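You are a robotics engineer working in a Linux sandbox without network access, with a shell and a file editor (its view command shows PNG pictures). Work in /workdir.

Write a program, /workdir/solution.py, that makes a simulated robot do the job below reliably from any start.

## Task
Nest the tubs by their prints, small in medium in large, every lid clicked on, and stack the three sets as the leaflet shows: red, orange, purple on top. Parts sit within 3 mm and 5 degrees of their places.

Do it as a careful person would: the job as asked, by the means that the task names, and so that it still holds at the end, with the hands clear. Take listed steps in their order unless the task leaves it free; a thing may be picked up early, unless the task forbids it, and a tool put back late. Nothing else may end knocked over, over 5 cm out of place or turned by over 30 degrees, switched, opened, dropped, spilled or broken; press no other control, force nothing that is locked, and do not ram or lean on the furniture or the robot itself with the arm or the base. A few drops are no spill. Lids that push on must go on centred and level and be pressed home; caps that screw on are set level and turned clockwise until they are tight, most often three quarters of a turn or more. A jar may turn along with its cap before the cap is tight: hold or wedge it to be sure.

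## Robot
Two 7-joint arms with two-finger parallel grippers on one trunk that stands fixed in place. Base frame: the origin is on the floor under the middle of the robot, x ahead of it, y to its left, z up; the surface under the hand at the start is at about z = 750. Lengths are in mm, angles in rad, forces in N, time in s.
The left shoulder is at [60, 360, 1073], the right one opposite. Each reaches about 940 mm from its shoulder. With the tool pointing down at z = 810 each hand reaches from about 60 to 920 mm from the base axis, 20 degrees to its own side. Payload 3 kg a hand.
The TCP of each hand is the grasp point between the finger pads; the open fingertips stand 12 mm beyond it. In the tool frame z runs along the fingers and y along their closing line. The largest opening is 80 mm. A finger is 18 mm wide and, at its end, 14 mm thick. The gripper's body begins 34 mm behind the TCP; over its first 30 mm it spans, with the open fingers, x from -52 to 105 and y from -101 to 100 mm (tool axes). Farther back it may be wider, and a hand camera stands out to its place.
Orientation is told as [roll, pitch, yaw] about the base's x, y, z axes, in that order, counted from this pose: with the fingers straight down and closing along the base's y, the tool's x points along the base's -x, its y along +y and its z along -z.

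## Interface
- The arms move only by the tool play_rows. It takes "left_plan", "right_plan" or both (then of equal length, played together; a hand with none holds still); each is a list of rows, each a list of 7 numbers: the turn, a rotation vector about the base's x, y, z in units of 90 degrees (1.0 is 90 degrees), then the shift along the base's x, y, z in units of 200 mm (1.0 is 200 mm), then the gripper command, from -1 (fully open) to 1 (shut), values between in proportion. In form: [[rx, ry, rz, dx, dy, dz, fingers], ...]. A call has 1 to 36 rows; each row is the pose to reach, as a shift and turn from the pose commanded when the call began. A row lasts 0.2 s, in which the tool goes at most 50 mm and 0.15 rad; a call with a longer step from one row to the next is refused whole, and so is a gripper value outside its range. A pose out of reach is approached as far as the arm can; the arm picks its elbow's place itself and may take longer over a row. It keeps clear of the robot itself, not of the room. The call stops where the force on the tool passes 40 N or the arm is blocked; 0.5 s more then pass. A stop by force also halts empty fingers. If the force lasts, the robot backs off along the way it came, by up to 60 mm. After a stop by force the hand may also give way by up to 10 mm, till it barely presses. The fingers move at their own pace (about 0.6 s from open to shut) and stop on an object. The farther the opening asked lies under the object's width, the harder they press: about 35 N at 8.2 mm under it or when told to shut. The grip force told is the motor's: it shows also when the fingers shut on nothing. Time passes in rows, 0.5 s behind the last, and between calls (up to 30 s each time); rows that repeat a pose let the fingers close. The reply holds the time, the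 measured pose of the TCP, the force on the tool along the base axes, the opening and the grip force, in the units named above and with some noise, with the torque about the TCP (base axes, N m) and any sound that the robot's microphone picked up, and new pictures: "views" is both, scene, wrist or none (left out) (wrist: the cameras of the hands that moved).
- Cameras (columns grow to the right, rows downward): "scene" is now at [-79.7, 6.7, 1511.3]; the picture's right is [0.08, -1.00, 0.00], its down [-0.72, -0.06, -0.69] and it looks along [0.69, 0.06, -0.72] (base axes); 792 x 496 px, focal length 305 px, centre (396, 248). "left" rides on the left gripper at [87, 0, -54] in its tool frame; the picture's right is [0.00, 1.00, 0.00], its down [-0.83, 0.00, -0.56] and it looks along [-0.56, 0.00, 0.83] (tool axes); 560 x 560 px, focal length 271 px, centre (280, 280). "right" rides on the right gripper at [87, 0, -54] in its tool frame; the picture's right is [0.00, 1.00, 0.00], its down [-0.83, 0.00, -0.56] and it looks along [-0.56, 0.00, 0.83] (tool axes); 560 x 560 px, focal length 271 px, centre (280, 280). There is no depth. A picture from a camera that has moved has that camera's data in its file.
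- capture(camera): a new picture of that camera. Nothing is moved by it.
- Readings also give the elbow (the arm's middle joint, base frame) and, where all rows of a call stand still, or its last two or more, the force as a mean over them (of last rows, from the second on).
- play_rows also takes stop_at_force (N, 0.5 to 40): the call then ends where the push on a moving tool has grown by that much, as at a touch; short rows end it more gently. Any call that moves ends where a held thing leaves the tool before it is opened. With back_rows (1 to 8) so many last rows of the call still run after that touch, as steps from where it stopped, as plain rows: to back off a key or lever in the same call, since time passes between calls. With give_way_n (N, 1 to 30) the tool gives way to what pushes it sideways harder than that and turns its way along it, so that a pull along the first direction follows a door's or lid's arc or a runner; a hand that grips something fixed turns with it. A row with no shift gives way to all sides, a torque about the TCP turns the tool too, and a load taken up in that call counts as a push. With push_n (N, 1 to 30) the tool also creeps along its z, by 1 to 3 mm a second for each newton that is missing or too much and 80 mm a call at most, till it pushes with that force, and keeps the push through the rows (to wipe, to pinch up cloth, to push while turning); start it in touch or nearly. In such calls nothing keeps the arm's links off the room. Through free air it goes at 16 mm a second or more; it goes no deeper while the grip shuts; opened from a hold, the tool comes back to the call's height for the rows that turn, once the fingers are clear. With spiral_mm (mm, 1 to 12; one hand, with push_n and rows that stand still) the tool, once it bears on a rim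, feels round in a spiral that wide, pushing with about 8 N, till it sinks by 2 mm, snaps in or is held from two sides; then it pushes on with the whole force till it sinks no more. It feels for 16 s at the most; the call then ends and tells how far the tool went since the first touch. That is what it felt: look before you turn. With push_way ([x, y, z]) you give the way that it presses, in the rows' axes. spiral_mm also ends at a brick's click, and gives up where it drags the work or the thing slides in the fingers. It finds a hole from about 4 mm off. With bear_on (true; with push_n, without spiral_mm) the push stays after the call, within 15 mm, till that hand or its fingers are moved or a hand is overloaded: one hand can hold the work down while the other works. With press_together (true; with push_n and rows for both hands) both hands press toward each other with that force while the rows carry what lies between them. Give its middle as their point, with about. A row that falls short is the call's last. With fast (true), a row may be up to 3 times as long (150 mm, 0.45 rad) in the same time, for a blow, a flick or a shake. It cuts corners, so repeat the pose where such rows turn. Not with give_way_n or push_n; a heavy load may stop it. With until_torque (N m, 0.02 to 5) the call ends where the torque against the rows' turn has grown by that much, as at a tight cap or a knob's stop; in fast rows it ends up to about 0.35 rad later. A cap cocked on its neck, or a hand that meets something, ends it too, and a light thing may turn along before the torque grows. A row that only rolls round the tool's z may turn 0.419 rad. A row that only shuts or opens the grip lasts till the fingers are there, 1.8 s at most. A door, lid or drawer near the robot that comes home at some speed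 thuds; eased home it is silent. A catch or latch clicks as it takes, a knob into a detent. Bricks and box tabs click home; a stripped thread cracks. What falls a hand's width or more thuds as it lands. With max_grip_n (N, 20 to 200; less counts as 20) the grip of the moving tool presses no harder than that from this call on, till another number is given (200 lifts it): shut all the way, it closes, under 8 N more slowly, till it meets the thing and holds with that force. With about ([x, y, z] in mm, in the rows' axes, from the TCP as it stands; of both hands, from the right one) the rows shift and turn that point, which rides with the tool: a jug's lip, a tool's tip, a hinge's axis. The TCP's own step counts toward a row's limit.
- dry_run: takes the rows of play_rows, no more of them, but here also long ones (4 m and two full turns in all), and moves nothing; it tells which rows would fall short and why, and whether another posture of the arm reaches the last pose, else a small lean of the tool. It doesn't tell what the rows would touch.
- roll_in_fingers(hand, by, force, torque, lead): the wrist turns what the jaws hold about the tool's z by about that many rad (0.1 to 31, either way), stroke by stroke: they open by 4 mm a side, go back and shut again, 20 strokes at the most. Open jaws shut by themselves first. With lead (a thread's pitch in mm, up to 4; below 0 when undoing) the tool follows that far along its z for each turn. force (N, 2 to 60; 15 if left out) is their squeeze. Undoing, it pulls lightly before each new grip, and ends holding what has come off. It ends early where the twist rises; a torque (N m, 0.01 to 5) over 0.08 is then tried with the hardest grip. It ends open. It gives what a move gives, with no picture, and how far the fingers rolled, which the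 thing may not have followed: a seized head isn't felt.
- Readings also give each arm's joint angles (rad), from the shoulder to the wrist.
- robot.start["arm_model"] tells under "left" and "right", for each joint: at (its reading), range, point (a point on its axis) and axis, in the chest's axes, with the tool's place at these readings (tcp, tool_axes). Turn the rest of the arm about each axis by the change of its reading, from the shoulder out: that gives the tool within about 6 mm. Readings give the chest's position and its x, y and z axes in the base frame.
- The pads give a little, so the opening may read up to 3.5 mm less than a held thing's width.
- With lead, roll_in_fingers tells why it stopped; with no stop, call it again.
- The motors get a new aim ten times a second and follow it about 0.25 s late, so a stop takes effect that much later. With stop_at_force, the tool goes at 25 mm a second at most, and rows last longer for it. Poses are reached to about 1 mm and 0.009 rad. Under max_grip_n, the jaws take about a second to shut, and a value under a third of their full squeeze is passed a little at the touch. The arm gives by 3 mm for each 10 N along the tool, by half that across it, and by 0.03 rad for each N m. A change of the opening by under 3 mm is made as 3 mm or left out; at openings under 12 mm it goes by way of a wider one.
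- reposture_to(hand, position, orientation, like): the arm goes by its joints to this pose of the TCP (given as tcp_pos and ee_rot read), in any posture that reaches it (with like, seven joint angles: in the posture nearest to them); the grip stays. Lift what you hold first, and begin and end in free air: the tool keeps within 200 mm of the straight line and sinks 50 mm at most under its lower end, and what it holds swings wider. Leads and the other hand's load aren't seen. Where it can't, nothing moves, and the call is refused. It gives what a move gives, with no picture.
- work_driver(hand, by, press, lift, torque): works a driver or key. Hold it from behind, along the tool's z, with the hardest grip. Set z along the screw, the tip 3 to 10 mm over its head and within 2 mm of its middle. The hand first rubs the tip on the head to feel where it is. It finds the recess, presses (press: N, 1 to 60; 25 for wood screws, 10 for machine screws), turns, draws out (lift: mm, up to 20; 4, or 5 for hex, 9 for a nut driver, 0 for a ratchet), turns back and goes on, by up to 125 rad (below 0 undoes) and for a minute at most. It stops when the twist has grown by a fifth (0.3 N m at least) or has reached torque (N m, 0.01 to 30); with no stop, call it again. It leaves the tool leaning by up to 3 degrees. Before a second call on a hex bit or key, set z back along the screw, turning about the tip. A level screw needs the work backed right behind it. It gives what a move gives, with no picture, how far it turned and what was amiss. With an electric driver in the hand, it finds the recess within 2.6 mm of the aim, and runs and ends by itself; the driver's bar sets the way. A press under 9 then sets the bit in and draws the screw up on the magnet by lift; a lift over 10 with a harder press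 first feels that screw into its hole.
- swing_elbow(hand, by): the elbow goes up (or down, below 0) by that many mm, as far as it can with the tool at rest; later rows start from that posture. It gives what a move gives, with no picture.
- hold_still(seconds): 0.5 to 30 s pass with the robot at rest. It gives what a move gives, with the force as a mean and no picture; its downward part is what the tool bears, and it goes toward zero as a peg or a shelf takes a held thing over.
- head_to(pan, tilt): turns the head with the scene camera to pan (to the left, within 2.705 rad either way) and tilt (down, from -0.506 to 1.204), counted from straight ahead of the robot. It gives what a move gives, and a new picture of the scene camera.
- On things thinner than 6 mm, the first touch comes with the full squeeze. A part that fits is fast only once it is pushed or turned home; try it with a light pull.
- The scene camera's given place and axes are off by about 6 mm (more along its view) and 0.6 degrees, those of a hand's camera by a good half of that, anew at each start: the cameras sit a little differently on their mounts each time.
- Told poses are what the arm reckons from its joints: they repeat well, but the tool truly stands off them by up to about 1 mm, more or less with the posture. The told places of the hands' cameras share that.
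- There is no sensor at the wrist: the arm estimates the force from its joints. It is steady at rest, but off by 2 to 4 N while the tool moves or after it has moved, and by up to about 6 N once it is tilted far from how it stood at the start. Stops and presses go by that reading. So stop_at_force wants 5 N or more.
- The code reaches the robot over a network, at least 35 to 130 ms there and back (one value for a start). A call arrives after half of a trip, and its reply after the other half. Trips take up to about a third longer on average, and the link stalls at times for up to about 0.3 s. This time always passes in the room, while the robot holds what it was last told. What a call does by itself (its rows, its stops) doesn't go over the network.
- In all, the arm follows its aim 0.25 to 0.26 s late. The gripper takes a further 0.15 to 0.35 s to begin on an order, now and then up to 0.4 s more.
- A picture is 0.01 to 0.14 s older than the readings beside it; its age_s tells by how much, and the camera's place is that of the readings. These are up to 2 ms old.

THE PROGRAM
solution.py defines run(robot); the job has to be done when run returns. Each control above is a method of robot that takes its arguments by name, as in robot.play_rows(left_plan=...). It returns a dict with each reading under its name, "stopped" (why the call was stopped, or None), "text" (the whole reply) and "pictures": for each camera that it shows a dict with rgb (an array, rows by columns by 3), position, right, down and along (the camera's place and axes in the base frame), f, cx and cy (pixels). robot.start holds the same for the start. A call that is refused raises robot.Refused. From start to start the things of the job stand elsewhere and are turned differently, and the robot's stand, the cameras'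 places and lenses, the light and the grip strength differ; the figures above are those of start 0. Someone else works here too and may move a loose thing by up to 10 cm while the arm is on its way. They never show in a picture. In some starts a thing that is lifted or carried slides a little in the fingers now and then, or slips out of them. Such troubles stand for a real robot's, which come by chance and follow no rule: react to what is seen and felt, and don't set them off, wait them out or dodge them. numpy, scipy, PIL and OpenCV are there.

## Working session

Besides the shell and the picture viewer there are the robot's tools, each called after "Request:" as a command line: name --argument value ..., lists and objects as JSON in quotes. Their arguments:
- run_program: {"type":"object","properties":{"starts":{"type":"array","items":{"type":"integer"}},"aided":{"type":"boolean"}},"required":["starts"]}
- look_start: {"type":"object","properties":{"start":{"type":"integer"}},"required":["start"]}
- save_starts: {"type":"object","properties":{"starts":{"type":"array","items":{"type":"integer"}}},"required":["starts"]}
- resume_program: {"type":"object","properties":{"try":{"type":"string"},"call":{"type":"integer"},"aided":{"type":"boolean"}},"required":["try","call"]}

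Start 0 reads:
time: 0.0
left_tcp_pos: [576.5, 282.6, 1030.2]
left_ee_rot: [0.0, 0.0, 0.0]
left_contact_force: [0.0, 0.0, 0.0]
left_torque: [0.0, 0.0, 0.0]
left_grip_width: 80.0
left_grip_force: 0.0
left_joint angles: [0.106, -0.03, 0.042, 2.217, 0.002, 0.956, 0.148]
left_elbow: [132.2, 349.1, 1391.1]
right_tcp_pos: [511.2, -152.2, 1027.5]
right_ee_rot: [0.0, 0.0, -0.002]
right_contact_force: [0.0, 0.0, 0.0]
right_torque: [0.0, 0.0, 0.0]
right_grip_width: 80.0
right_grip_force: 0.0
right_joint angles: [0.34, -0.101, 0.091, 2.306, 0.01, 0.935, 0.424]
right_elbow: [105.1, -335.9, 1396.0]
chest position: [0.1, 0.1, 1072.9]
chest axes: [[1.0, -0.0002, 0.0], [0.0002, 1.0, 0.0], [0.0, 0.0, 1.0]]
head pan, tilt: [0.08, 0.803]
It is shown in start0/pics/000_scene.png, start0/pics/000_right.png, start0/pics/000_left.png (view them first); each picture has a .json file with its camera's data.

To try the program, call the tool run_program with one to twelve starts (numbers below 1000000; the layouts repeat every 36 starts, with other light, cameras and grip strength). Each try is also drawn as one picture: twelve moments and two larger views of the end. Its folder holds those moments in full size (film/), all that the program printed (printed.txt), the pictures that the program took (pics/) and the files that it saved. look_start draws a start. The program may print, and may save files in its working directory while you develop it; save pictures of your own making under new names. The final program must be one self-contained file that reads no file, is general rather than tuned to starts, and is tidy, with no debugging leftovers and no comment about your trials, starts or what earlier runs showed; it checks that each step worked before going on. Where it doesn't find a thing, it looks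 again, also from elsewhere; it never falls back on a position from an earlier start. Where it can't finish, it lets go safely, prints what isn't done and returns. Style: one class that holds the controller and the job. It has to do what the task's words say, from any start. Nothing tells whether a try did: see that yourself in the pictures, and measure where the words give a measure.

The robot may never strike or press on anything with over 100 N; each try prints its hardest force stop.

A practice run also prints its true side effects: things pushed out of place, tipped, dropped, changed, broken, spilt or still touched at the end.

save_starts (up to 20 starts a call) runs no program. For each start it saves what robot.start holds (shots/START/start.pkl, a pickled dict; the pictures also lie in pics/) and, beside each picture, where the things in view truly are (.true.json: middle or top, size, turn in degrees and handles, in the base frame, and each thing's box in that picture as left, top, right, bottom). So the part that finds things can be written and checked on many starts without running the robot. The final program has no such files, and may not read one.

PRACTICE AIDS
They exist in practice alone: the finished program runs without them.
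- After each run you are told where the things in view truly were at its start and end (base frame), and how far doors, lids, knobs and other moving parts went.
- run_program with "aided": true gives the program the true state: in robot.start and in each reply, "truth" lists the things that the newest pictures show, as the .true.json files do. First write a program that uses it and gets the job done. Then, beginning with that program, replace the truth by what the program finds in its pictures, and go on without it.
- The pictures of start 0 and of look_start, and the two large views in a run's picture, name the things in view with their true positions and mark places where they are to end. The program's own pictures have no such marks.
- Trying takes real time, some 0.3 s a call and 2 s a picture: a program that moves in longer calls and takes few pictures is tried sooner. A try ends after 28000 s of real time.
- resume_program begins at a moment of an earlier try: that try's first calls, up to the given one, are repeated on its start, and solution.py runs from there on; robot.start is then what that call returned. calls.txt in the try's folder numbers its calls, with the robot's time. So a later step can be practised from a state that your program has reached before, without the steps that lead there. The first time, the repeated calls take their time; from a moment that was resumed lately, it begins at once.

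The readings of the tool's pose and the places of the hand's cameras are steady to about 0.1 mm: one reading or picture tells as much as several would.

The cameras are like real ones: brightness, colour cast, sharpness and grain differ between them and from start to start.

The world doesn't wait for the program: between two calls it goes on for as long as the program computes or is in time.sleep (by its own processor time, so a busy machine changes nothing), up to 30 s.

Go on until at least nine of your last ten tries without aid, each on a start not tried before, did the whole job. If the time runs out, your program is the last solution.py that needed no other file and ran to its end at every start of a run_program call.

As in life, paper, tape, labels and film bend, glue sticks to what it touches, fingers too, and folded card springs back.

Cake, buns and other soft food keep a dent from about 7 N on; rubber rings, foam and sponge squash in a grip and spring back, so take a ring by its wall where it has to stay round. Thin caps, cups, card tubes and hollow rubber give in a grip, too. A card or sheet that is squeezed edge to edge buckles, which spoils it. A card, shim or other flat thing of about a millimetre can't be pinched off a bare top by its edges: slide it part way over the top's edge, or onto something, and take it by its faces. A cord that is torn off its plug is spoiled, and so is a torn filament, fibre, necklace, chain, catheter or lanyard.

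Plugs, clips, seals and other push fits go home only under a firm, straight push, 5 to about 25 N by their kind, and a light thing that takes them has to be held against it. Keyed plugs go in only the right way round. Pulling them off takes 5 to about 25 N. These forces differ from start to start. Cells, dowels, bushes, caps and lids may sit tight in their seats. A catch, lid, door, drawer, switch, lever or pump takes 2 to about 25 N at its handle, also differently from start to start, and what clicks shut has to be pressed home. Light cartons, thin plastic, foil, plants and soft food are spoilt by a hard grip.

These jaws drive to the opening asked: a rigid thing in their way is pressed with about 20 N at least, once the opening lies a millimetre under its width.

```bash
cd /workdir; ls -laR . | head -50; cat start0/pics/*.json; nproc; free -g
```

```text
.:
total 16
drwxr-xr-x  4 agent agent 4096 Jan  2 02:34 .
drwxr-xr-x 22 root  root  4096 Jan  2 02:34 ..
drwxr-xr-x  2 agent agent 4096 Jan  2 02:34 pics
drwxr-xr-x  3 agent agent 4096 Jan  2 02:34 start0

./pics:
total 8
drwxr-xr-x 2 agent agent 4096 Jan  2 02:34 .
drwxr-xr-x 4 agent agent 4096 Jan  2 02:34 ..

./start0:
total 12
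drwxr-xr-x 3 agent agent 4096 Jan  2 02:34 .
drwxr-xr-x 4 agent agent 4096 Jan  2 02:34 ..
drwxr-xr-x 2 agent agent 4096 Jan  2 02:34 pics

./start0/pics:
total 1368
drwxr-xr-x 2 agent agent   4096 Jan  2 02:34 .
drwxr-xr-x 3 agent agent   4096 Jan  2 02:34 ..
-rw-r--r-- 1 agent agent    195 Jan  1  1970 000_left.json
-rw-r--r-- 1 agent agent 479081 Jan  1  1970 000_left.png
-rw-r--r-- 1 agent agent    191 Jan  1  1970 000_right.json
-rw-r--r-- 1 agent agent 317007 Jan  1  1970 000_right.png
-rw-r--r-- 1 agent agent    194 Jan  1  1970 000_scene.json
-rw-r--r-- 1 agent agent 579898 Jan  1  1970 000_scene.png
{"position": [490.0, 282.7, 1084.4], "right": [-0.0007, 1.0, -0.0018], "down": [0.8268, 0.0016, 0.5625], "along": [0.5625, -0.0012, -0.8268], "f": 271.3, "cx": 280.0, "cy": 280.0, "age_s": 0.044}{"position": [424.8, -151.5, 1079.4], "right": [0.001, 1.0, -0.0014], "down": [0.8268, 0.0, 0.5624], "along": [0.5624, -0.0017, -0.8268], "f": 271.3, "cx": 280.0, "cy": 280.0, "age_s": 0.043}{"position": [-79.7, 6.7, 1511.3], "right": [0.0796, -0.9968, 0.0], "down": [-0.7176, -0.0573, -0.6941], "along": [0.6919, 0.0552, -0.7198], "f": 305.4, "cx": 396.0, "cy": 248.0, "age_s": 0.051}2
               total        used        free      shared  buff/cache   available
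Mem:               3           0           3           0           0           3
Swap:              0           0           0
```

View /workdir/start0/pics/000_scene.png

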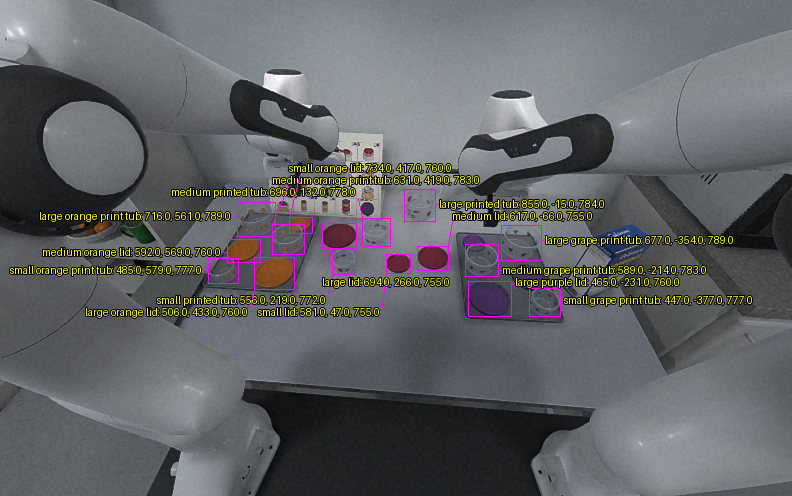

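View /workdir/start0/pics/000_right.png

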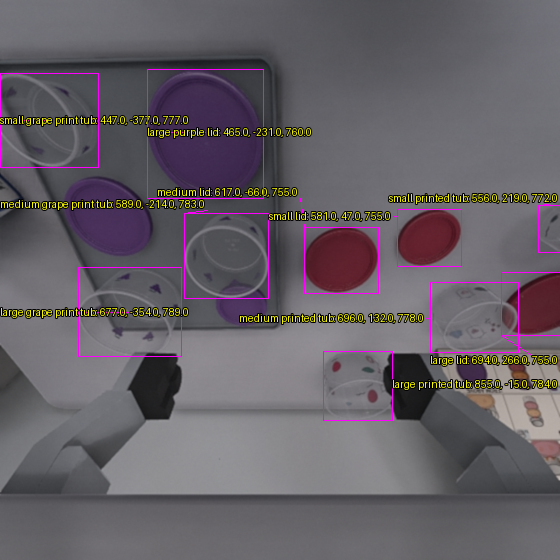

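View /workdir/start0/pics/000_left.png

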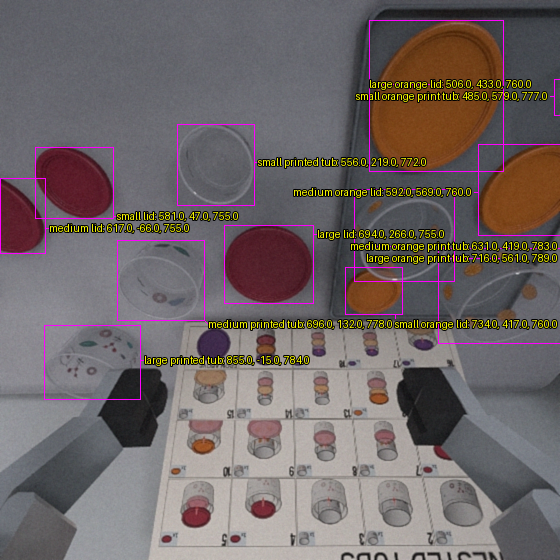

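Request:
save_starts --starts '[0,1,2,3,4,5,6,7,8,9,10,11,12,13,14,15,16,17,18,19]'

```text
shots/0: start.pkl, pics/000_scene.true.json, pics/000_right.true.json, pics/000_left.true.json
shots/1: start.pkl, pics/000_scene.true.json, pics/000_right.true.json, pics/000_left.true.json
shots/2: start.pkl, pics/000_scene.true.json, pics/000_right.true.json, pics/000_left.true.json
shots/3: start.pkl, pics/000_scene.true.json, pics/000_right.true.json, pics/000_left.true.json
shots/4: start.pkl, pics/000_scene.true.json, pics/000_right.true.json, pics/000_left.true.json
shots/5: start.pkl, pics/000_scene.true.json, pics/000_right.true.json, pics/000_left.true.json
shots/6: start.pkl, pics/000_scene.true.json, pics/000_right.true.json, pics/000_left.true.json
shots/7: start.pkl, pics/000_scene.true.json, pics/000_right.true.json, pics/000_left.true.json
shots/8: start.pkl, pics/000_scene.true.json, pics/000_right.true.json, pics/000_left.true.json
shots/9: start.pkl, pics/000_scene.true.json, pics/000_right.true.json, pics/000_left.true.json
shots/10: start.pkl, pics/000_scene.true.json, pics/000_right.true.json, pics/000_left.true.json
shots/11: start.pkl, pics/000_scene.true.json, pics/000_right.true.json, pics/000_left.true.json
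shots/12: start.pkl, pics/000_scene.true.json, pics/000_right.true.json, pics/000_left.true.json
shots/13: start.pkl, pics/000_scene.true.json, pics/000_right.true.json, pics/000_left.true.json
shots/14: start.pkl, pics/000_scene.true.json, pics/000_right.true.json, pics/000_left.true.json
shots/15: start.pkl, pics/000_scene.true.json, pics/000_right.true.json, pics/000_left.true.json
shots/16: start.pkl, pics/000_scene.true.json, pics/000_right.true.json, pics/000_left.true.json
shots/17: start.pkl, pics/000_scene.true.json, pics/000_right.true.json, pics/000_left.true.json
shots/18: start.pkl, pics/000_scene.true.json, pics/000_right.true.json, pics/000_left.true.json
shots/19: start.pkl, pics/000_scene.true.json, pics/000_right.true.json, pics/000_left.true.json
```

Request:
look_start --start 1

```text
time: 0.0
left_tcp_pos: [490.1, 219.4, 1048.5]
left_ee_rot: [0.0, 0.0, 0.0]
left_contact_force: [0.0, 0.0, 0.0]
left_torque: [0.0, 0.0, 0.0]
left_grip_width: 79.9
left_grip_force: 0.1
left_joint angles: [0.164, -0.262, 0.147, 2.416, 0.045, 0.984, 0.279]
left_elbow: [55.1, 348.9, 1399.1]
right_tcp_pos: [513.6, -167.0, 1107.6]
right_ee_rot: [0.0, 0.0, 0.0]
right_contact_force: [0.0, 0.0, 0.0]
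right_torque: [0.0, 0.0, 0.0]
right_grip_width: 79.9
right_grip_force: 0.1
right_joint angles: [0.304, -0.19, 0.093, 2.189, 0.019, 1.143, 0.387]
right_elbow: [77.0, -346.0, 1399.0]
chest position: [-0.1, 0.1, 1073.1]
chest axes: [[1.0, -0.0002, 0.0], [0.0002, 1.0, 0.0], [0.0, 0.0, 1.0]]
head pan, tilt: [0.082, 0.74]
pictures: runs/002_start1/pics/000_scene.png, runs/002_start1/pics/000_right.png, runs/002_start1/pics/000_left.png
```

```bash
cd /workdir; ls shots/0/pics; cat shots/0/pics/000_scene.true.json; echo; python3 -c "
import pickle
s=pickle.load(open('shots/0/start.pkl','rb'))
for k,v in s.items():
    if k!='pictures': print(k, v)
print(s['pictures'].keys(), s['pictures']['left'].keys())
"; python3 -c "import cv2,scipy,numpy,sys;print(cv2.__version__,scipy.__version__,numpy.__version__,sys.version)"; pip list 2>/dev/null
```

```text
000_left.json
000_left.png
000_left.true.json
000_right.json
000_right.png
000_right.true.json
000_scene.json
000_scene.png
000_scene.true.json
{"time_s": 0.0, "things": [{"name": "large printed tub", "centre": [855.0, -15.0, 784.0], "size": [115.0, 115.0, 68.0], "yaw": 15.0, "tilt": 0, "foot_top_z": [750.0, 818.0], "box": [404, 189, 435, 221]}, {"name": "medium printed tub", "centre": [696.0, 132.0, 778.0], "size": [96.0, 96.0, 56.0], "yaw": -94.0, "tilt": 0, "foot_top_z": [750.0, 806.0], "box": [362, 218, 390, 246]}, {"name": "small printed tub", "centre": [556.0, 219.0, 772.0], "size": [73.0, 73.0, 44.0], "yaw": -23.0, "tilt": 0, "foot_top_z": [750.0, 794.0], "box": [332, 249, 355, 274]}, {"name": "large orange print tub", "centre": [716.0, 561.0, 789.0], "size": [115.0, 115.0, 68.0], "yaw": -90.0, "tilt": 0, "foot_top_z": [755.0, 823.0], "box": [237, 202, 275, 236]}, {"name": "medium orange print tub", "centre": [631.0, 419.0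, 783.0], "size": [96.0, 96.0, 56.0], "yaw": -90.0, "tilt": 0, "foot_top_z": [755.0, 811.0], "box": [272, 224, 304, 254]}, {"name": "small orange print tub", "centre": [485.0, 579.0, 777.0], "size": [73.0, 73.0, 44.0], "yaw": -90.0, "tilt": 0, "foot_top_z": [755.0, 799.0], "box": [208, 258, 238, 283]}, {"name": "large grape print tub", "centre": [677.0, -354.0, 789.0], "size": [115.0, 115.0, 68.0], "yaw": -89.0, "tilt": 0, "foot_top_z": [755.0, 823.0], "box": [501, 225, 541, 260]}, {"name": "medium grape print tub", "centre": [589.0, -214.0, 783.0], "size": [96.0, 96.0, 56.0], "yaw": -89.0, "tilt": 0, "foot_top_z": [755.0, 811.0], "box": [465, 244, 498, 276]}, {"name": "small grape print tub", "centre": [447.0, -377.0, 777.0], "size": [73.0, 73.0, 44.0], "yaw": -89.0, "tilt": 0, "foot_top_z": [755.0, 799.0], "box": [529, 288, 560, 316]}, {"name": "large lid", "centre": [694.0, 266.0, 755.0], "size": [121.0, 121.0, 10.0], "yaw": -94.0, "tilt": 0, "foot_top_z": [750.0, 759.0], "box": [322, 223, 356, 248]}, {"name": "medium lid", "centre": [617.0, -66.0, 755.0], "size": [102.0, 102.0, 10.0], "yaw": -94.0, "tilt": 0, "foot_top_z": [750.0, 759.0], "box": [417, 246, 448, 270]}, {"name": "small lid", "centre": [581.0, 47.0, 755.0], "size": [79.0, 79.0, 10.0], "yaw": -91.0, "tilt": 0, "foot_top_z": [750.0, 759.0], "box": [386, 254, 410, 273]}, {"name": "large orange lid", "centre": [506.0, 433.0, 760.0], "size": [121.0, 121.0, 10.0], "yaw": -90.0, "tilt": 0, "foot_top_z": [755.0, 764.0], "box": [254, 257, 294, 289]}, {"name": "medium orange lid", "centre": [592.0, 569.0, 760.0], "size": [102.0, 102.0, 10.0], "yaw": -90.0, "tilt": 0, "foot_top_z": [755.0, 764.0], "box": [227, 239, 260, 262]}, {"name": "small orange lid", "centre": [734.0, 417.0, 760.0], "size": [79.0, 79.0, 10.0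], "yaw": -90.0, "tilt": 0, "foot_top_z": [755.0, 764.0], "box": [289, 217, 312, 233]}, {"name": "large purple lid", "centre": [465.0, -231.0, 760.0], "size": [121.0, 121.0, 10.0], "yaw": -89.0, "tilt": 0, "foot_top_z": [755.0, 764.0], "box": [468, 281, 511, 316]}]}
stopped None
text time: 0.0
left_tcp_pos: [576.5, 282.6, 1030.2]
left_ee_rot: [0.0, 0.0, 0.0]
left_contact_force: [0.0, 0.0, 0.0]
left_torque: [0.0, 0.0, 0.0]
left_grip_width: 80.0
left_grip_force: 0.0
left_joint angles: [0.106, -0.03, 0.042, 2.217, 0.002, 0.956, 0.148]
left_elbow: [132.2, 349.1, 1391.1]
right_tcp_pos: [511.2, -152.2, 1027.5]
right_ee_rot: [0.0, 0.0, -0.002]
right_contact_force: [0.0, 0.0, 0.0]
right_torque: [0.0, 0.0, 0.0]
right_grip_width: 80.0
right_grip_force: 0.0
right_joint angles: [0.34, -0.101, 0.091, 2.306, 0.01, 0.935, 0.424]
right_elbow: [105.1, -335.9, 1396.0]
chest position: [0.1, 0.1, 1072.9]
chest axes: [[1.0, -0.0002, 0.0], [0.0002, 1.0, 0.0], [0.0, 0.0, 1.0]]
head pan, tilt: [0.08, 0.803]
time 0.0
left_tcp_pos [576.5, 282.6, 1030.2]
left_ee_rot [0.0, 0.0, 0.0]
left_contact_force [0.0, 0.0, 0.0]
left_torque [0.0, 0.0, 0.0]
left_grip_width 80.0
left_grip_force 0.0
left_joint angles [0.106, -0.03, 0.042, 2.217, 0.002, 0.956, 0.148]
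left_elbow [132.2, 349.1, 1391.1]
right_tcp_pos [511.2, -152.2, 1027.5]
right_ee_rot [0.0, 0.0, -0.002]
right_contact_force [0.0, 0.0, 0.0]
right_torque [0.0, 0.0, 0.0]
right_grip_width 80.0
right_grip_force 0.0
right_joint angles [0.34, -0.101, 0.091, 2.306, 0.01, 0.935, 0.424]
right_elbow [105.1, -335.9, 1396.0]
chest position [0.1, 0.1, 1072.9]
chest axes [[1.0, -0.0002, 0.0], [0.0002, 1.0, 0.0], [0.0, 0.0, 1.0]]
head pan, tilt [0.08, 0.803]
arm_model {'left': {'at': [0.10734, -0.02985, 0.04119, 2.2157, 0.00175, 0.95574, 0.14783], 'range': [[-2.86234, 2.86234], [-1.72788, 1.72788], [-2.86234, 2.86234], [0.10472, 3.03687], [-2.86234, 2.86234], [-0.57596, 3.12414], [-3.64774, 2.07694]], 'point': [[60.0, 360.0, 0.0], [60.0, 360.0, 0.0], [50.6, 361.0, 315.9], [132.2, 348.8, 318.3], [489.4, 295.6, 164.2], [489.4, 295.6, 164.2], [576.5, 282.6, 57.2]], 'axis': [[0.0, 0.0, -1.0], [0.1071, 0.9942, 0.0], [0.0298, -0.0032, -0.9996], [0.1479, 0.989, 0.0012], [-0.8079, 0.1201, 0.577], [0.1469, 0.9892, -0.0002], [0.0, 0.0002, 1.0]], 'slides': [False, False, False, False, False, False, False], 'tcp': [576.5, 282.6, -42.8], 'tool_axes': [[-1.0, -0.0005, 0.0], [-0.0005, 1.0, -0.0002], [0.0, -0.0002, -1.0]]}, 'right': {'at': [0.33982, -0.10071, 0.09093, 2.30558, 0.01117, 0.93637, 0.42499], 'range': [[-2.86234, 2.86234], [-1.72788, 1.72788], [-2.86234, 2.86234], [0.10472, 3.03687], [-2.86234, 2.86234], [-0.57596, 3.12414], [-3.64774, 2.07694]], 'point': [[60.0, -360.0, 0.0], [60.0, -360.0, 0.0], [30.1, -370.6, 314.4], [104.6, -336.3, 322.7], [430.7, -188.2, 161.5], [430.7, -188.2, 161.5], [511.0, -152.0, 54.5]], 'axis': [[0.0, 0.0, 1.0], [-0.3334, 0.9428, 0.0], [-0.0947, -0.0335, 0.9949], [-0.4172, 0.9087, -0.0091], [0.7342, 0.3311, -0.5927], [-0.4113, 0.9115, -0.0002], [0.0002, -0.0001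, -1.0]], 'slides': [False, False, False, False, False, False, False], 'tcp': [511.0, -152.0, -45.5], 'tool_axes': [[-1.0, 0.001, -0.0002], [0.001, 1.0, -0.0001], [0.0002, -0.0001, -1.0]]}}
dict_keys(['scene', 'right', 'left']) dict_keys(['position', 'right', 'down', 'along', 'f', 'cx', 'cy', 'age_s', 'rgb'])
4.12.0 1.16.1 2.3.5 3.13.15 (main, Aug  5 2026, 12:25:43) [GCC 15.3.0]
```

View /workdir/runs/002_start1/pics/000_scene.png

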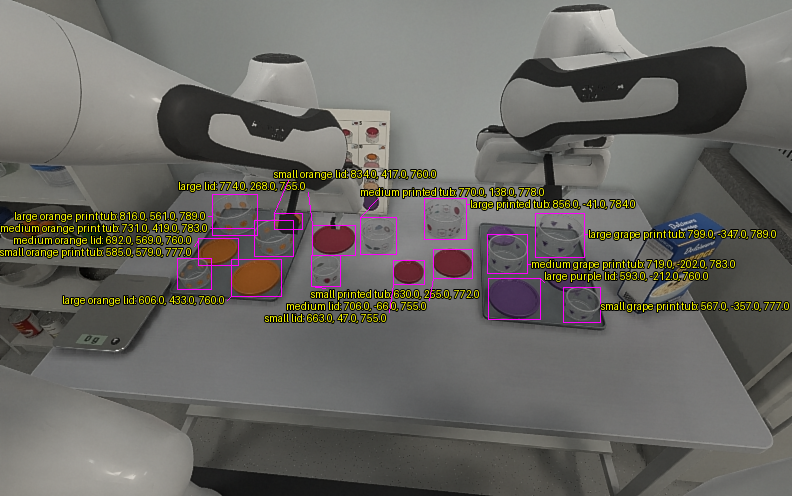

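Request:
save_starts --starts '[20,21,22,23,24,25,26,27,28,29,30,31,32,33,34,35]'

```text
shots/20: start.pkl, pics/000_scene.true.json, pics/000_right.true.json, pics/000_left.true.json
shots/21: start.pkl, pics/000_scene.true.json, pics/000_right.true.json, pics/000_left.true.json
shots/22: start.pkl, pics/000_scene.true.json, pics/000_right.true.json, pics/000_left.true.json
shots/23: start.pkl, pics/000_scene.true.json, pics/000_right.true.json, pics/000_left.true.json
shots/24: start.pkl, pics/000_scene.true.json, pics/000_right.true.json, pics/000_left.true.json
shots/25: start.pkl, pics/000_scene.true.json, pics/000_right.true.json, pics/000_left.true.json
shots/26: start.pkl, pics/000_scene.true.json, pics/000_right.true.json, pics/000_left.true.json
shots/27: start.pkl, pics/000_scene.true.json, pics/000_right.true.json, pics/000_left.true.json
shots/28: start.pkl, pics/000_scene.true.json, pics/000_right.true.json, pics/000_left.true.json
shots/29: start.pkl, pics/000_scene.true.json, pics/000_right.true.json, pics/000_left.true.json
shots/30: start.pkl, pics/000_scene.true.json, pics/000_right.true.json, pics/000_left.true.json
shots/31: start.pkl, pics/000_scene.true.json, pics/000_right.true.json, pics/000_left.true.json
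shots/32: start.pkl, pics/000_scene.true.json, pics/000_right.true.json, pics/000_left.true.json
shots/33: start.pkl, pics/000_scene.true.json, pics/000_right.true.json, pics/000_left.true.json
shots/34: start.pkl, pics/000_scene.true.json, pics/000_right.true.json, pics/000_left.true.json
shots/35: start.pkl, pics/000_scene.true.json, pics/000_right.true.json, pics/000_left.true.json
```

```bash
cd /workdir; cat > tab.py <<'E'
import json,pickle,numpy as np
allt={}
for s in range(36):
    T={}
    for c in ('scene','left','right'):
        for t in json.load(open(f'shots/{s}/pics/000_{c}.true.json'))['things']:
            T[t['name']]=t
    allt[s]=T
names=sorted({n for T in allt.values() for n in T})
print(names)
for n in names:
    P=np.array([T[n]['centre'] for T in allt.values() if n in T]); S={tuple(T[n]['size']) for T in allt.values() if n in T}
    print(n,len(P),P.min(0),P.max(0),S, {T[n]['tilt'] for T in allt.values() if n in T})
for s,T in allt.items():
    print(s,' '.join(f"{''.join(w[0] for w in n.split())}:{int(T[n]['centre'][0])},{int(T[n]['centre'][1])}" for n in names if n in T))
pickle.dump(allt,open('allt.pkl','wb'))
E
python3 tab.py
python3 -c "
import cv2,numpy as np
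for k in range(3):
  ims=[cv2.resize(cv2.imread(f'shots/{s}/pics/000_scene.png')[60:440,90:720],None,fx=1,fy=1) for s in range(12*k,12*k+12)]
  cv2.imwrite(f'pics/m{k}.png',np.vstack([np.hstack(ims[i*3:i*3+3]) for i in range(4)]))
"
```

```text
['large grape print tub', 'large lid', 'large orange lid', 'large orange print tub', 'large printed tub', 'large purple lid', 'medium grape print tub', 'medium lid', 'medium orange lid', 'medium orange print tub', 'medium printed tub', 'small grape print tub', 'small lid', 'small orange lid', 'small orange print tub', 'small printed tub']
large grape print tub 36 [ 671. -561.  789.] [ 816. -243.  789.] {(115.0, 115.0, 68.0)} {0}
large lid 36 [671.  77. 755.] [791. 379. 755.] {(121.0, 121.0, 10.0)} {0}
large orange lid 36 [498. 233. 760.] [606. 533. 760.] {(121.0, 121.0, 10.0)} {0}
large orange print tub 36 [707. 361. 789.] [816. 661. 789.] {(115.0, 115.0, 68.0)} {0}
large printed tub 36 [ 744. -225.  784.] [905. 107. 784.] {(115.0, 115.0, 68.0)} {0}
large purple lid 36 [ 461. -434.  760.] [ 606. -118.  760.] {(121.0, 121.0, 10.0)} {0}
medium grape print tub 36 [ 586. -420.  783.] [ 731. -103.  783.] {(96.0, 96.0, 56.0)} {0}
medium lid 36 [ 591. -266.  755.] [711.  34. 755.] {(102.0, 102.0, 10.0)} {0}
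medium orange lid 36 [583. 369. 760.] [692. 669. 760.] {(102.0, 102.0, 10.0)} {0}
medium orange print tub 36 [623. 219. 783.] [731. 519. 783.] {(96.0, 96.0, 56.0)} {0}
medium printed tub 36 [658. -62. 778.] [777. 238. 778.] {(96.0, 96.0, 56.0)} {0}
small grape print tub 36 [ 440. -581.  777.] [ 585. -264.  777.] {(73.0, 73.0, 44.0)} {0}
small lid 36 [ 536. -134.  755.] [679. 192. 755.] {(79.0, 79.0, 10.0)} {0}
small orange lid 36 [726. 217. 760.] [834. 517. 760.] {(79.0, 79.0, 10.0)} {0}
small orange print tub 36 [476. 379. 777.] [585. 679. 777.] {(73.0, 73.0, 44.0)} {0}
small printed tub 36 [529.  26. 772.] [655. 360. 772.] {(73.0, 73.0, 44.0)} {0}
0 lgpt:677,-354 ll:694,266 lol:506,433 lopt:716,561 lpt:855,-15 lpl:465,-231 mgpt:589,-214 ml:617,-66 mol:592,569 mopt:631,419 mpt:696,132 sgpt:447,-377 sl:581,47 sol:734,417 sopt:485,579 spt:556,219
1 lgpt:799,-347 ll:774,268 lol:606,433 lopt:816,561 lpt:856,-41 lpl:593,-212 mgpt:719,-202 ml:706,-66 mol:692,569 mopt:731,419 mpt:770,138 sgpt:567,-357 sl:663,47 sol:834,417 sopt:585,579 spt:630,255
2 lgpt:714,-351 ll:685,271 lol:506,433 lopt:716,561 lpt:843,2 lpl:502,-226 mgpt:627,-210 ml:607,-64 mol:592,569 mopt:631,419 mpt:681,136 sgpt:483,-372 sl:579,42 sol:734,417 sopt:485,579 spt:534,216
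3 lgpt:746,-422 ll:746,219 lol:544,381 lopt:753,510 lpt:827,-76 lpl:540,-287 mgpt:665,-277 ml:653,-122 mol:629,517 mopt:669,368 mpt:738,74 sgpt:514,-432 sl:605,26 sol:772,367 sopt:522,527 spt:594,224
4 lgpt:686,-361 ll:714,274 lol:506,433 lopt:716,561 lpt:848,-25 lpl:484,-220 mgpt:610,-214 ml:654,-69 mol:592,569 mopt:631,419 mpt:724,132 sgpt:454,-364 sl:541,62 sol:734,417 sopt:485,579 spt:577,218
5 lgpt:740,-298 ll:728,329 lol:556,483 lopt:766,611 lpt:855,9 lpl:529,-172 mgpt:654,-157 ml:656,-16 mol:642,619 mopt:681,469 mpt:720,188 sgpt:509,-318 sl:589,108 sol:784,467 sopt:535,629 spt:591,268
6 lgpt:767,-345 ll:736,276 lol:556,433 lopt:766,561 lpt:827,-46 lpl:551,-228 mgpt:675,-207 ml:656,-66 mol:642,569 mopt:681,419 mpt:720,138 sgpt:537,-374 sl:610,43 sol:784,417 sopt:535,579 spt:595,203
7 lgpt:687,-403 ll:685,217 lol:506,383 lopt:716,511 lpt:808,-94 lpl:476,-275 mgpt:601,-261 ml:633,-125 mol:592,519 mopt:631,369 mpt:686,82 sgpt:456,-421 sl:570,14 sol:734,367 sopt:485,529 spt:545,172
8 lgpt:687,-356 ll:709,276 lol:506,433 lopt:716,561 lpt:862,-13 lpl:473,-234 mgpt:598,-216 ml:622,-72 mol:592,569 mopt:631,419 mpt:681,133 sgpt:457,-381 sl:569,81 sol:734,417 sopt:485,579 spt:551,216
9 lgpt:686,-358 ll:687,275 lol:506,433 lopt:716,561 lpt:839,6 lpl:469,-242 mgpt:593,-221 ml:633,-85 mol:592,569 mopt:631,419 mpt:697,119 sgpt:456,-389 sl:580,72 sol:734,417 sopt:485,579 spt:558,230
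10 lgpt:699,-348 ll:685,270 lol:506,433 lopt:716,561 lpt:866,6 lpl:493,-212 mgpt:619,-203 ml:608,-64 mol:592,569 mopt:631,419 mpt:672,140 sgpt:467,-358 sl:555,72 sol:734,417 sopt:485,579 spt:537,219
11 lgpt:740,-404 ll:713,225 lol:556,383 lopt:766,511 lpt:815,-57 lpl:539,-262 mgpt:664,-257 ml:656,-116 mol:642,519 mopt:681,369 mpt:720,88 sgpt:508,-407 sl:629,-8 sol:784,367 sopt:535,529 spt:583,181
12 lgpt:759,-389 ll:725,228 lol:556,383 lopt:766,511 lpt:862,-45 lpl:548,-263 mgpt:673,-248 ml:656,-116 mol:642,519 mopt:681,369 mpt:720,88 sgpt:529,-410 sl:614,13 sol:784,367 sopt:535,529 spt:593,209
13 lgpt:738,-243 ll:728,379 lol:556,533 lopt:766,661 lpt:893,80 lpl:524,-120 mgpt:649,-103 ml:656,34 mol:642,669 mopt:681,519 mpt:720,238 sgpt:507,-267 sl:598,167 sol:784,517 sopt:535,679 spt:579,327
14 lgpt:816,-401 ll:763,230 lol:606,383 lopt:816,511 lpt:878,-81 lpl:606,-273 mgpt:731,-259 ml:706,-116 mol:692,519 mopt:731,369 mpt:770,88 sgpt:585,-419 sl:679,-8 sol:834,367 sopt:585,529 spt:629,172
15 lgpt:692,-373 ll:688,268 lol:506,433 lopt:716,561 lpt:846,-14 lpl:481,-246 mgpt:606,-231 ml:617,-87 mol:592,569 mopt:631,419 mpt:702,109 sgpt:461,-392 sl:545,28 sol:734,417 sopt:485,579 spt:535,188
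16 lgpt:706,-455 ll:671,166 lol:506,333 lopt:716,461 lpt:769,-113 lpl:489,-339 mgpt:613,-318 ml:606,-166 mol:592,469 mopt:631,319 mpt:670,38 sgpt:476,-486 sl:562,-42 sol:734,317 sopt:485,479 spt:544,158
17 lgpt:694,-297 ll:678,329 lol:506,483 lopt:716,611 lpt:756,25 lpl:473,-191 mgpt:596,-164 ml:606,-16 mol:592,619 mopt:631,469 mpt:682,204 sgpt:466,-338 sl:563,135 sol:734,467 sopt:485,629 spt:543,309
18 lgpt:804,-397 ll:791,219 lol:606,383 lopt:816,511 lpt:882,-97 lpl:592,-271 mgpt:717,-256 ml:711,-113 mol:692,519 mopt:731,369 mpt:777,89 sgpt:573,-418 sl:657,1 sol:834,367 sopt:585,529 spt:655,120
19 lgpt:675,-561 ll:700,77 lol:506,233 lopt:716,361 lpt:744,-225 lpl:465,-434 mgpt:590,-420 ml:606,-266 mol:592,369 mopt:631,219 mpt:670,-62 sgpt:444,-581 sl:553,-134 sol:734,217 sopt:485,379 spt:562,26
20 lgpt:716,-351 ll:678,279 lol:506,433 lopt:716,561 lpt:833,-40 lpl:506,-223 mgpt:631,-209 ml:622,-61 mol:592,569 mopt:631,419 mpt:696,138 sgpt:485,-369 sl:566,127 sol:734,417 sopt:485,579 spt:536,253
21 lgpt:700,-403 ll:686,222 lol:506,383 lopt:716,511 lpt:808,-21 lpl:495,-267 mgpt:620,-258 ml:591,-107 mol:592,519 mopt:631,369 mpt:658,95 sgpt:468,-412 sl:579,-8 sol:734,367 sopt:485,529 spt:538,191
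22 lgpt:701,-440 ll:700,168 lol:506,333 lopt:716,461 lpt:838,-77 lpl:490,-313 mgpt:615,-298 ml:606,-166 mol:592,469 mopt:631,319 mpt:670,38 sgpt:470,-459 sl:555,-17 sol:734,317 sopt:485,479 spt:529,141
23 lgpt:766,-351 ll:740,278 lol:556,433 lopt:766,561 lpt:890,-17 lpl:556,-223 mgpt:681,-209 ml:667,-64 mol:642,569 mopt:681,419 mpt:731,140 sgpt:535,-369 sl:615,62 sol:784,417 sopt:535,579 spt:594,222
24 lgpt:676,-353 ll:692,273 lol:506,433 lopt:716,561 lpt:880,6 lpl:465,-228 mgpt:589,-212 ml:624,-80 mol:592,569 mopt:631,419 mpt:693,122 sgpt:445,-374 sl:573,76 sol:734,417 sopt:485,579 spt:560,250
25 lgpt:710,-297 ll:718,325 lol:506,483 lopt:716,611 lpt:852,20 lpl:499,-169 mgpt:624,-155 ml:621,-16 mol:592,619 mopt:631,469 mpt:687,186 sgpt:479,-315 sl:541,192 sol:734,467 sopt:485,629 spt:583,321
26 lgpt:714,-392 ll:678,229 lol:506,383 lopt:716,511 lpt:840,-16 lpl:504,-264 mgpt:629,-250 ml:612,-119 mol:592,519 mopt:631,369 mpt:677,84 sgpt:483,-410 sl:541,12 sol:734,367 sopt:485,529 spt:536,234
27 lgpt:671,-245 ll:686,366 lol:506,533 lopt:716,661 lpt:821,107 lpl:461,-118 mgpt:586,-103 ml:606,34 mol:592,669 mopt:631,519 mpt:670,238 sgpt:440,-264 sl:569,148 sol:734,517 sopt:485,679 spt:537,360
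28 lgpt:690,-360 ll:690,264 lol:506,433 lopt:716,561 lpt:845,-12 lpl:475,-241 mgpt:599,-222 ml:627,-81 mol:592,569 mopt:631,419 mpt:693,122 sgpt:460,-388 sl:567,34 sol:734,417 sopt:485,579 spt:543,181
29 lgpt:711,-398 ll:675,226 lol:506,383 lopt:716,511 lpt:801,-68 lpl:506,-262 mgpt:631,-253 ml:606,-116 mol:592,519 mopt:631,369 mpt:670,88 sgpt:479,-407 sl:541,12 sol:734,367 sopt:485,529 spt:551,170
30 lgpt:811,-392 ll:773,227 lol:606,383 lopt:816,511 lpt:905,-81 lpl:604,-259 mgpt:730,-248 ml:706,-116 mol:692,519 mopt:731,369 mpt:770,88 sgpt:580,-404 sl:655,33 sol:834,367 sopt:585,529 spt:631,231
31 lgpt:686,-357 ll:673,263 lol:506,433 lopt:716,561 lpt:787,-33 lpl:486,-214 mgpt:612,-209 ml:606,-66 mol:592,569 mopt:631,419 mpt:670,138 sgpt:454,-358 sl:551,108 sol:734,417 sopt:485,579 spt:538,240
32 lgpt:766,-401 ll:713,224 lol:556,383 lopt:766,511 lpt:821,-100 lpl:556,-273 mgpt:681,-259 ml:675,-122 mol:642,519 mopt:681,369 mpt:744,80 sgpt:535,-419 sl:629,-8 sol:784,367 sopt:535,529 spt:580,129
33 lgpt:702,-339 ll:678,279 lol:506,433 lopt:716,561 lpt:746,-44 lpl:489,-216 mgpt:614,-199 ml:606,-66 mol:592,569 mopt:631,419 mpt:670,138 sgpt:471,-362 sl:537,62 sol:734,417 sopt:485,579 spt:530,233
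34 lgpt:713,-441 ll:709,169 lol:506,333 lopt:716,461 lpt:862,-109 lpl:502,-314 mgpt:627,-299 ml:606,-166 mol:592,469 mopt:631,319 mpt:670,38 sgpt:482,-460 sl:536,-8 sol:734,317 sopt:485,479 spt:552,161
35 lgpt:696,-355 ll:691,275 lol:498,430 lopt:707,559 lpt:776,-27 lpl:480,-238 mgpt:604,-218 ml:599,-58 mol:583,567 mopt:623,417 mpt:669,143 sgpt:466,-385 sl:563,75 sol:726,416 sopt:476,576 spt:537,233
```

View /workdir/pics/m0.png

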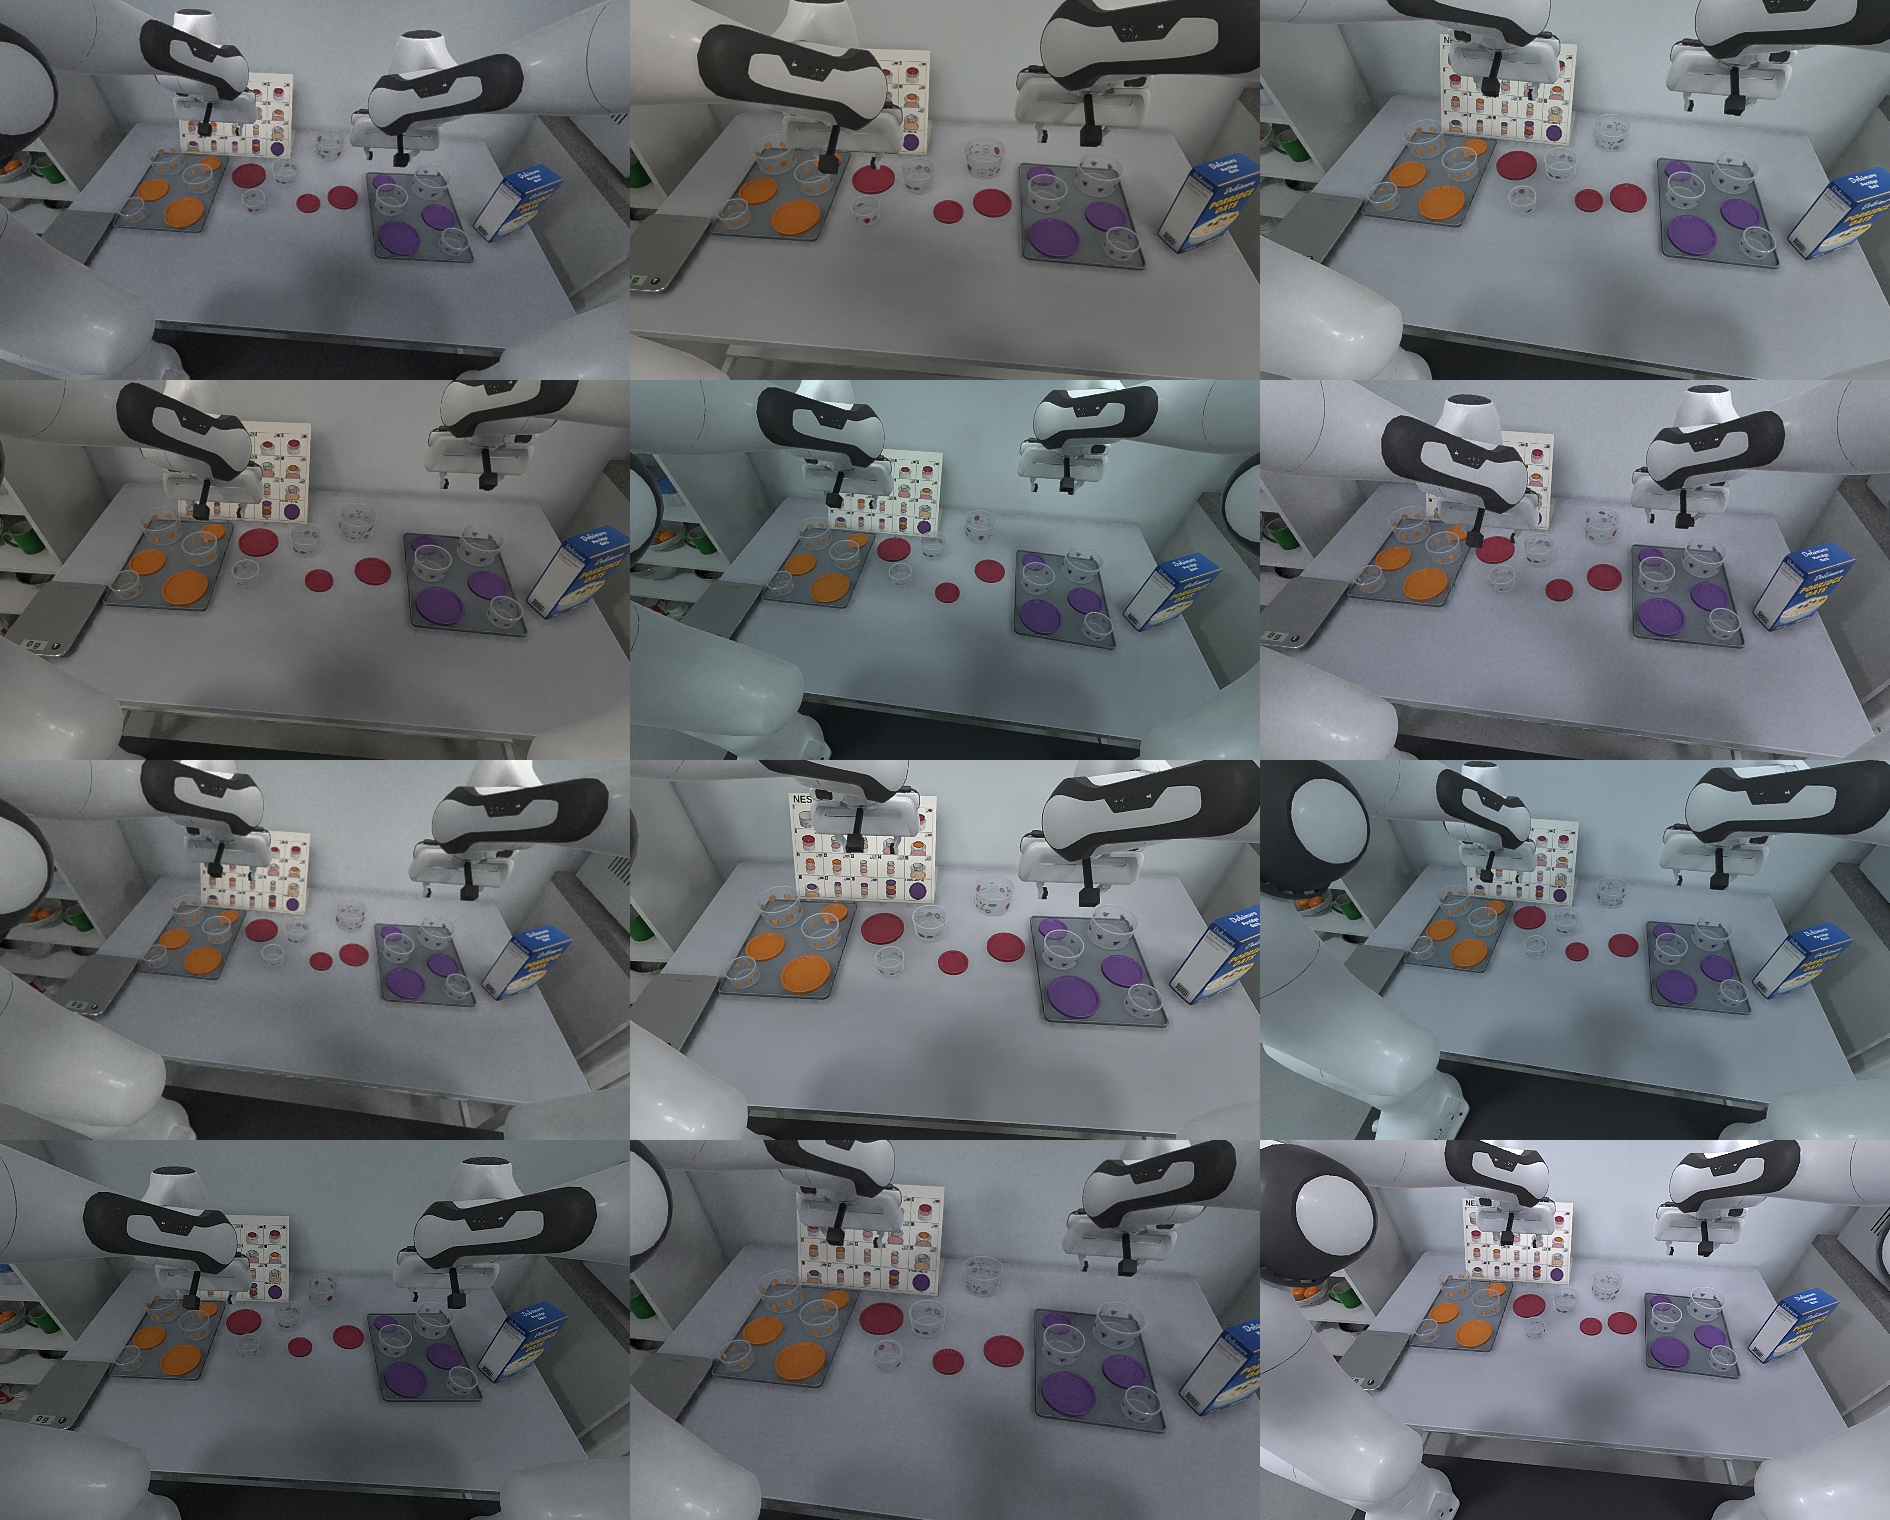

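```bash
cd /workdir; mkdir -p dev; cat > dev/base.py <<'E'
import numpy as np, cv2, pickle
from scipy.spatial.transform import Rotation as Rot
R0=np.diag([-1.,1,-1])
def rot(yaw=0,pitch=0,roll=0):
    return Rot.from_euler('xyz',[roll,pitch,yaw],degrees=True)
class B:
    def __init__(s,robot):
        s.r=robot; s.o=robot.start; s.g={h:1-2*min(80,s.o[h+'_grip_width'])/80 for h in('left','right')}; s.n=0
        s.cmd={h:s.pose(h) for h in('left','right')}
    def pose(s,h):
        return np.array(s.o[h+'_tcp_pos'],float),Rot.from_euler('xyz',s.o[h+'_ee_rot'])
    def call(s,name,**k):
        s.o=getattr(s.r,name)(**k); return s.o
    def move(s,h,p=None,R=None,w=None,step=40,views=None,hold=0,quiet=False,**k):
        p0,Q0=s.cmd[h]
        p=p0 if p is None else np.array(p,float); R=Q0 if R is None else R
        if w is not None: s.g[h]=1-2*w/80
        rv=(R*Q0.inv()).as_rotvec(); d=p-p0
        n=max(1,int(np.ceil(max(np.linalg.norm(d)/step,np.linalg.norm(rv)/0.13))))
        parts=int(np.ceil((n+hold)/36))
        m=int(np.ceil(n/parts))
        for q in range(parts):
            rows=[list(rv/parts*(i+1)/m/(np.pi/2))+list(d/parts*(i+1)/m/200)+[s.g[h]] for i in range(m)]
            if q==parts-1: rows+=[rows[-1]]*hold
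            kk=dict(k)
            if views and q==parts-1: kk['views']=views
            o=s.call('play_rows',**{h+'_plan':rows},**kk)
            if o['stopped']: break
        s.cmd[h]=(p,R)
        pm,Rm=s.pose(h)
        if o['stopped'] or 'push_n' in k or 'give_way_n' in k or np.linalg.norm(pm-p)>5: s.cmd[h]=(pm,Rm)
        if not quiet: s.show(h,p)
        return o
    def show(s,h,p=None):
        o=s.o
        extra=[l for l in o['text'].split('\n') if not l.startswith(('left_','right_','time','chest','head','pictures'))]
        print(h,'to',None if p is None else np.round(p,1),'at',o[h+'_tcp_pos'],o[h+'_ee_rot'],'F',o[h+'_contact_force'],'T',o[h+'_torque'],'w',o[h+'_grip_width'],o[h+'_grip_force'],'|',o['stopped'],extra)
    def cap(s,c,name=None):
        o=s.r.capture(camera=c); P=o['pictures'][c]
        if 'truth' in o: s.truth=o['truth']
        if name:
            cv2.imwrite(name+'.png',P['rgb'][:,:,::-1])
        return P
E
cat dev/base.py > solution.py; cat >> solution.py <<'E'
def run(robot):
    b=B(robot)
    print(robot.start.keys()); print(robot.start['truth'])
    b.move('right',[450,-300,1050])
    for i,(y,z) in enumerate([(350,1000),(430,1030),(280,1030),(430,920),(280,920)]):
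        b.move('left',[760,y,z],rot(0,-50)); b.cap('left',f'leaf{i}')
    b.move('left',[500,400,1000],rot(0,0))
    b.move('left',[540,433,830],rot(0,0)); b.cap('left','lidL')
    b.move('left',[500,433,790],rot(0,0)); b.cap('left','lidL2')
    b.move('left',[500,433,900],rot(0,0))
    b.move('left',[570,219,900],rot(0,0))
    b.move('left',[570,219,830],rot(0,0)); b.cap('left','tubS')
    b.move('left',[520,47,830],rot(0,0))
    b.move('left',[560,47,780],rot(0,0)); b.cap('left','lidS')
    b.move('left',[560,47,830],rot(0,-30)); b.cap('left','lidS2')
    b.move('left',[500,400,1000],rot(0,0))
    o=b.call('head_to',pan=0.3,tilt=0.6); print(o['text'])
E
```

```text
(no output)
```

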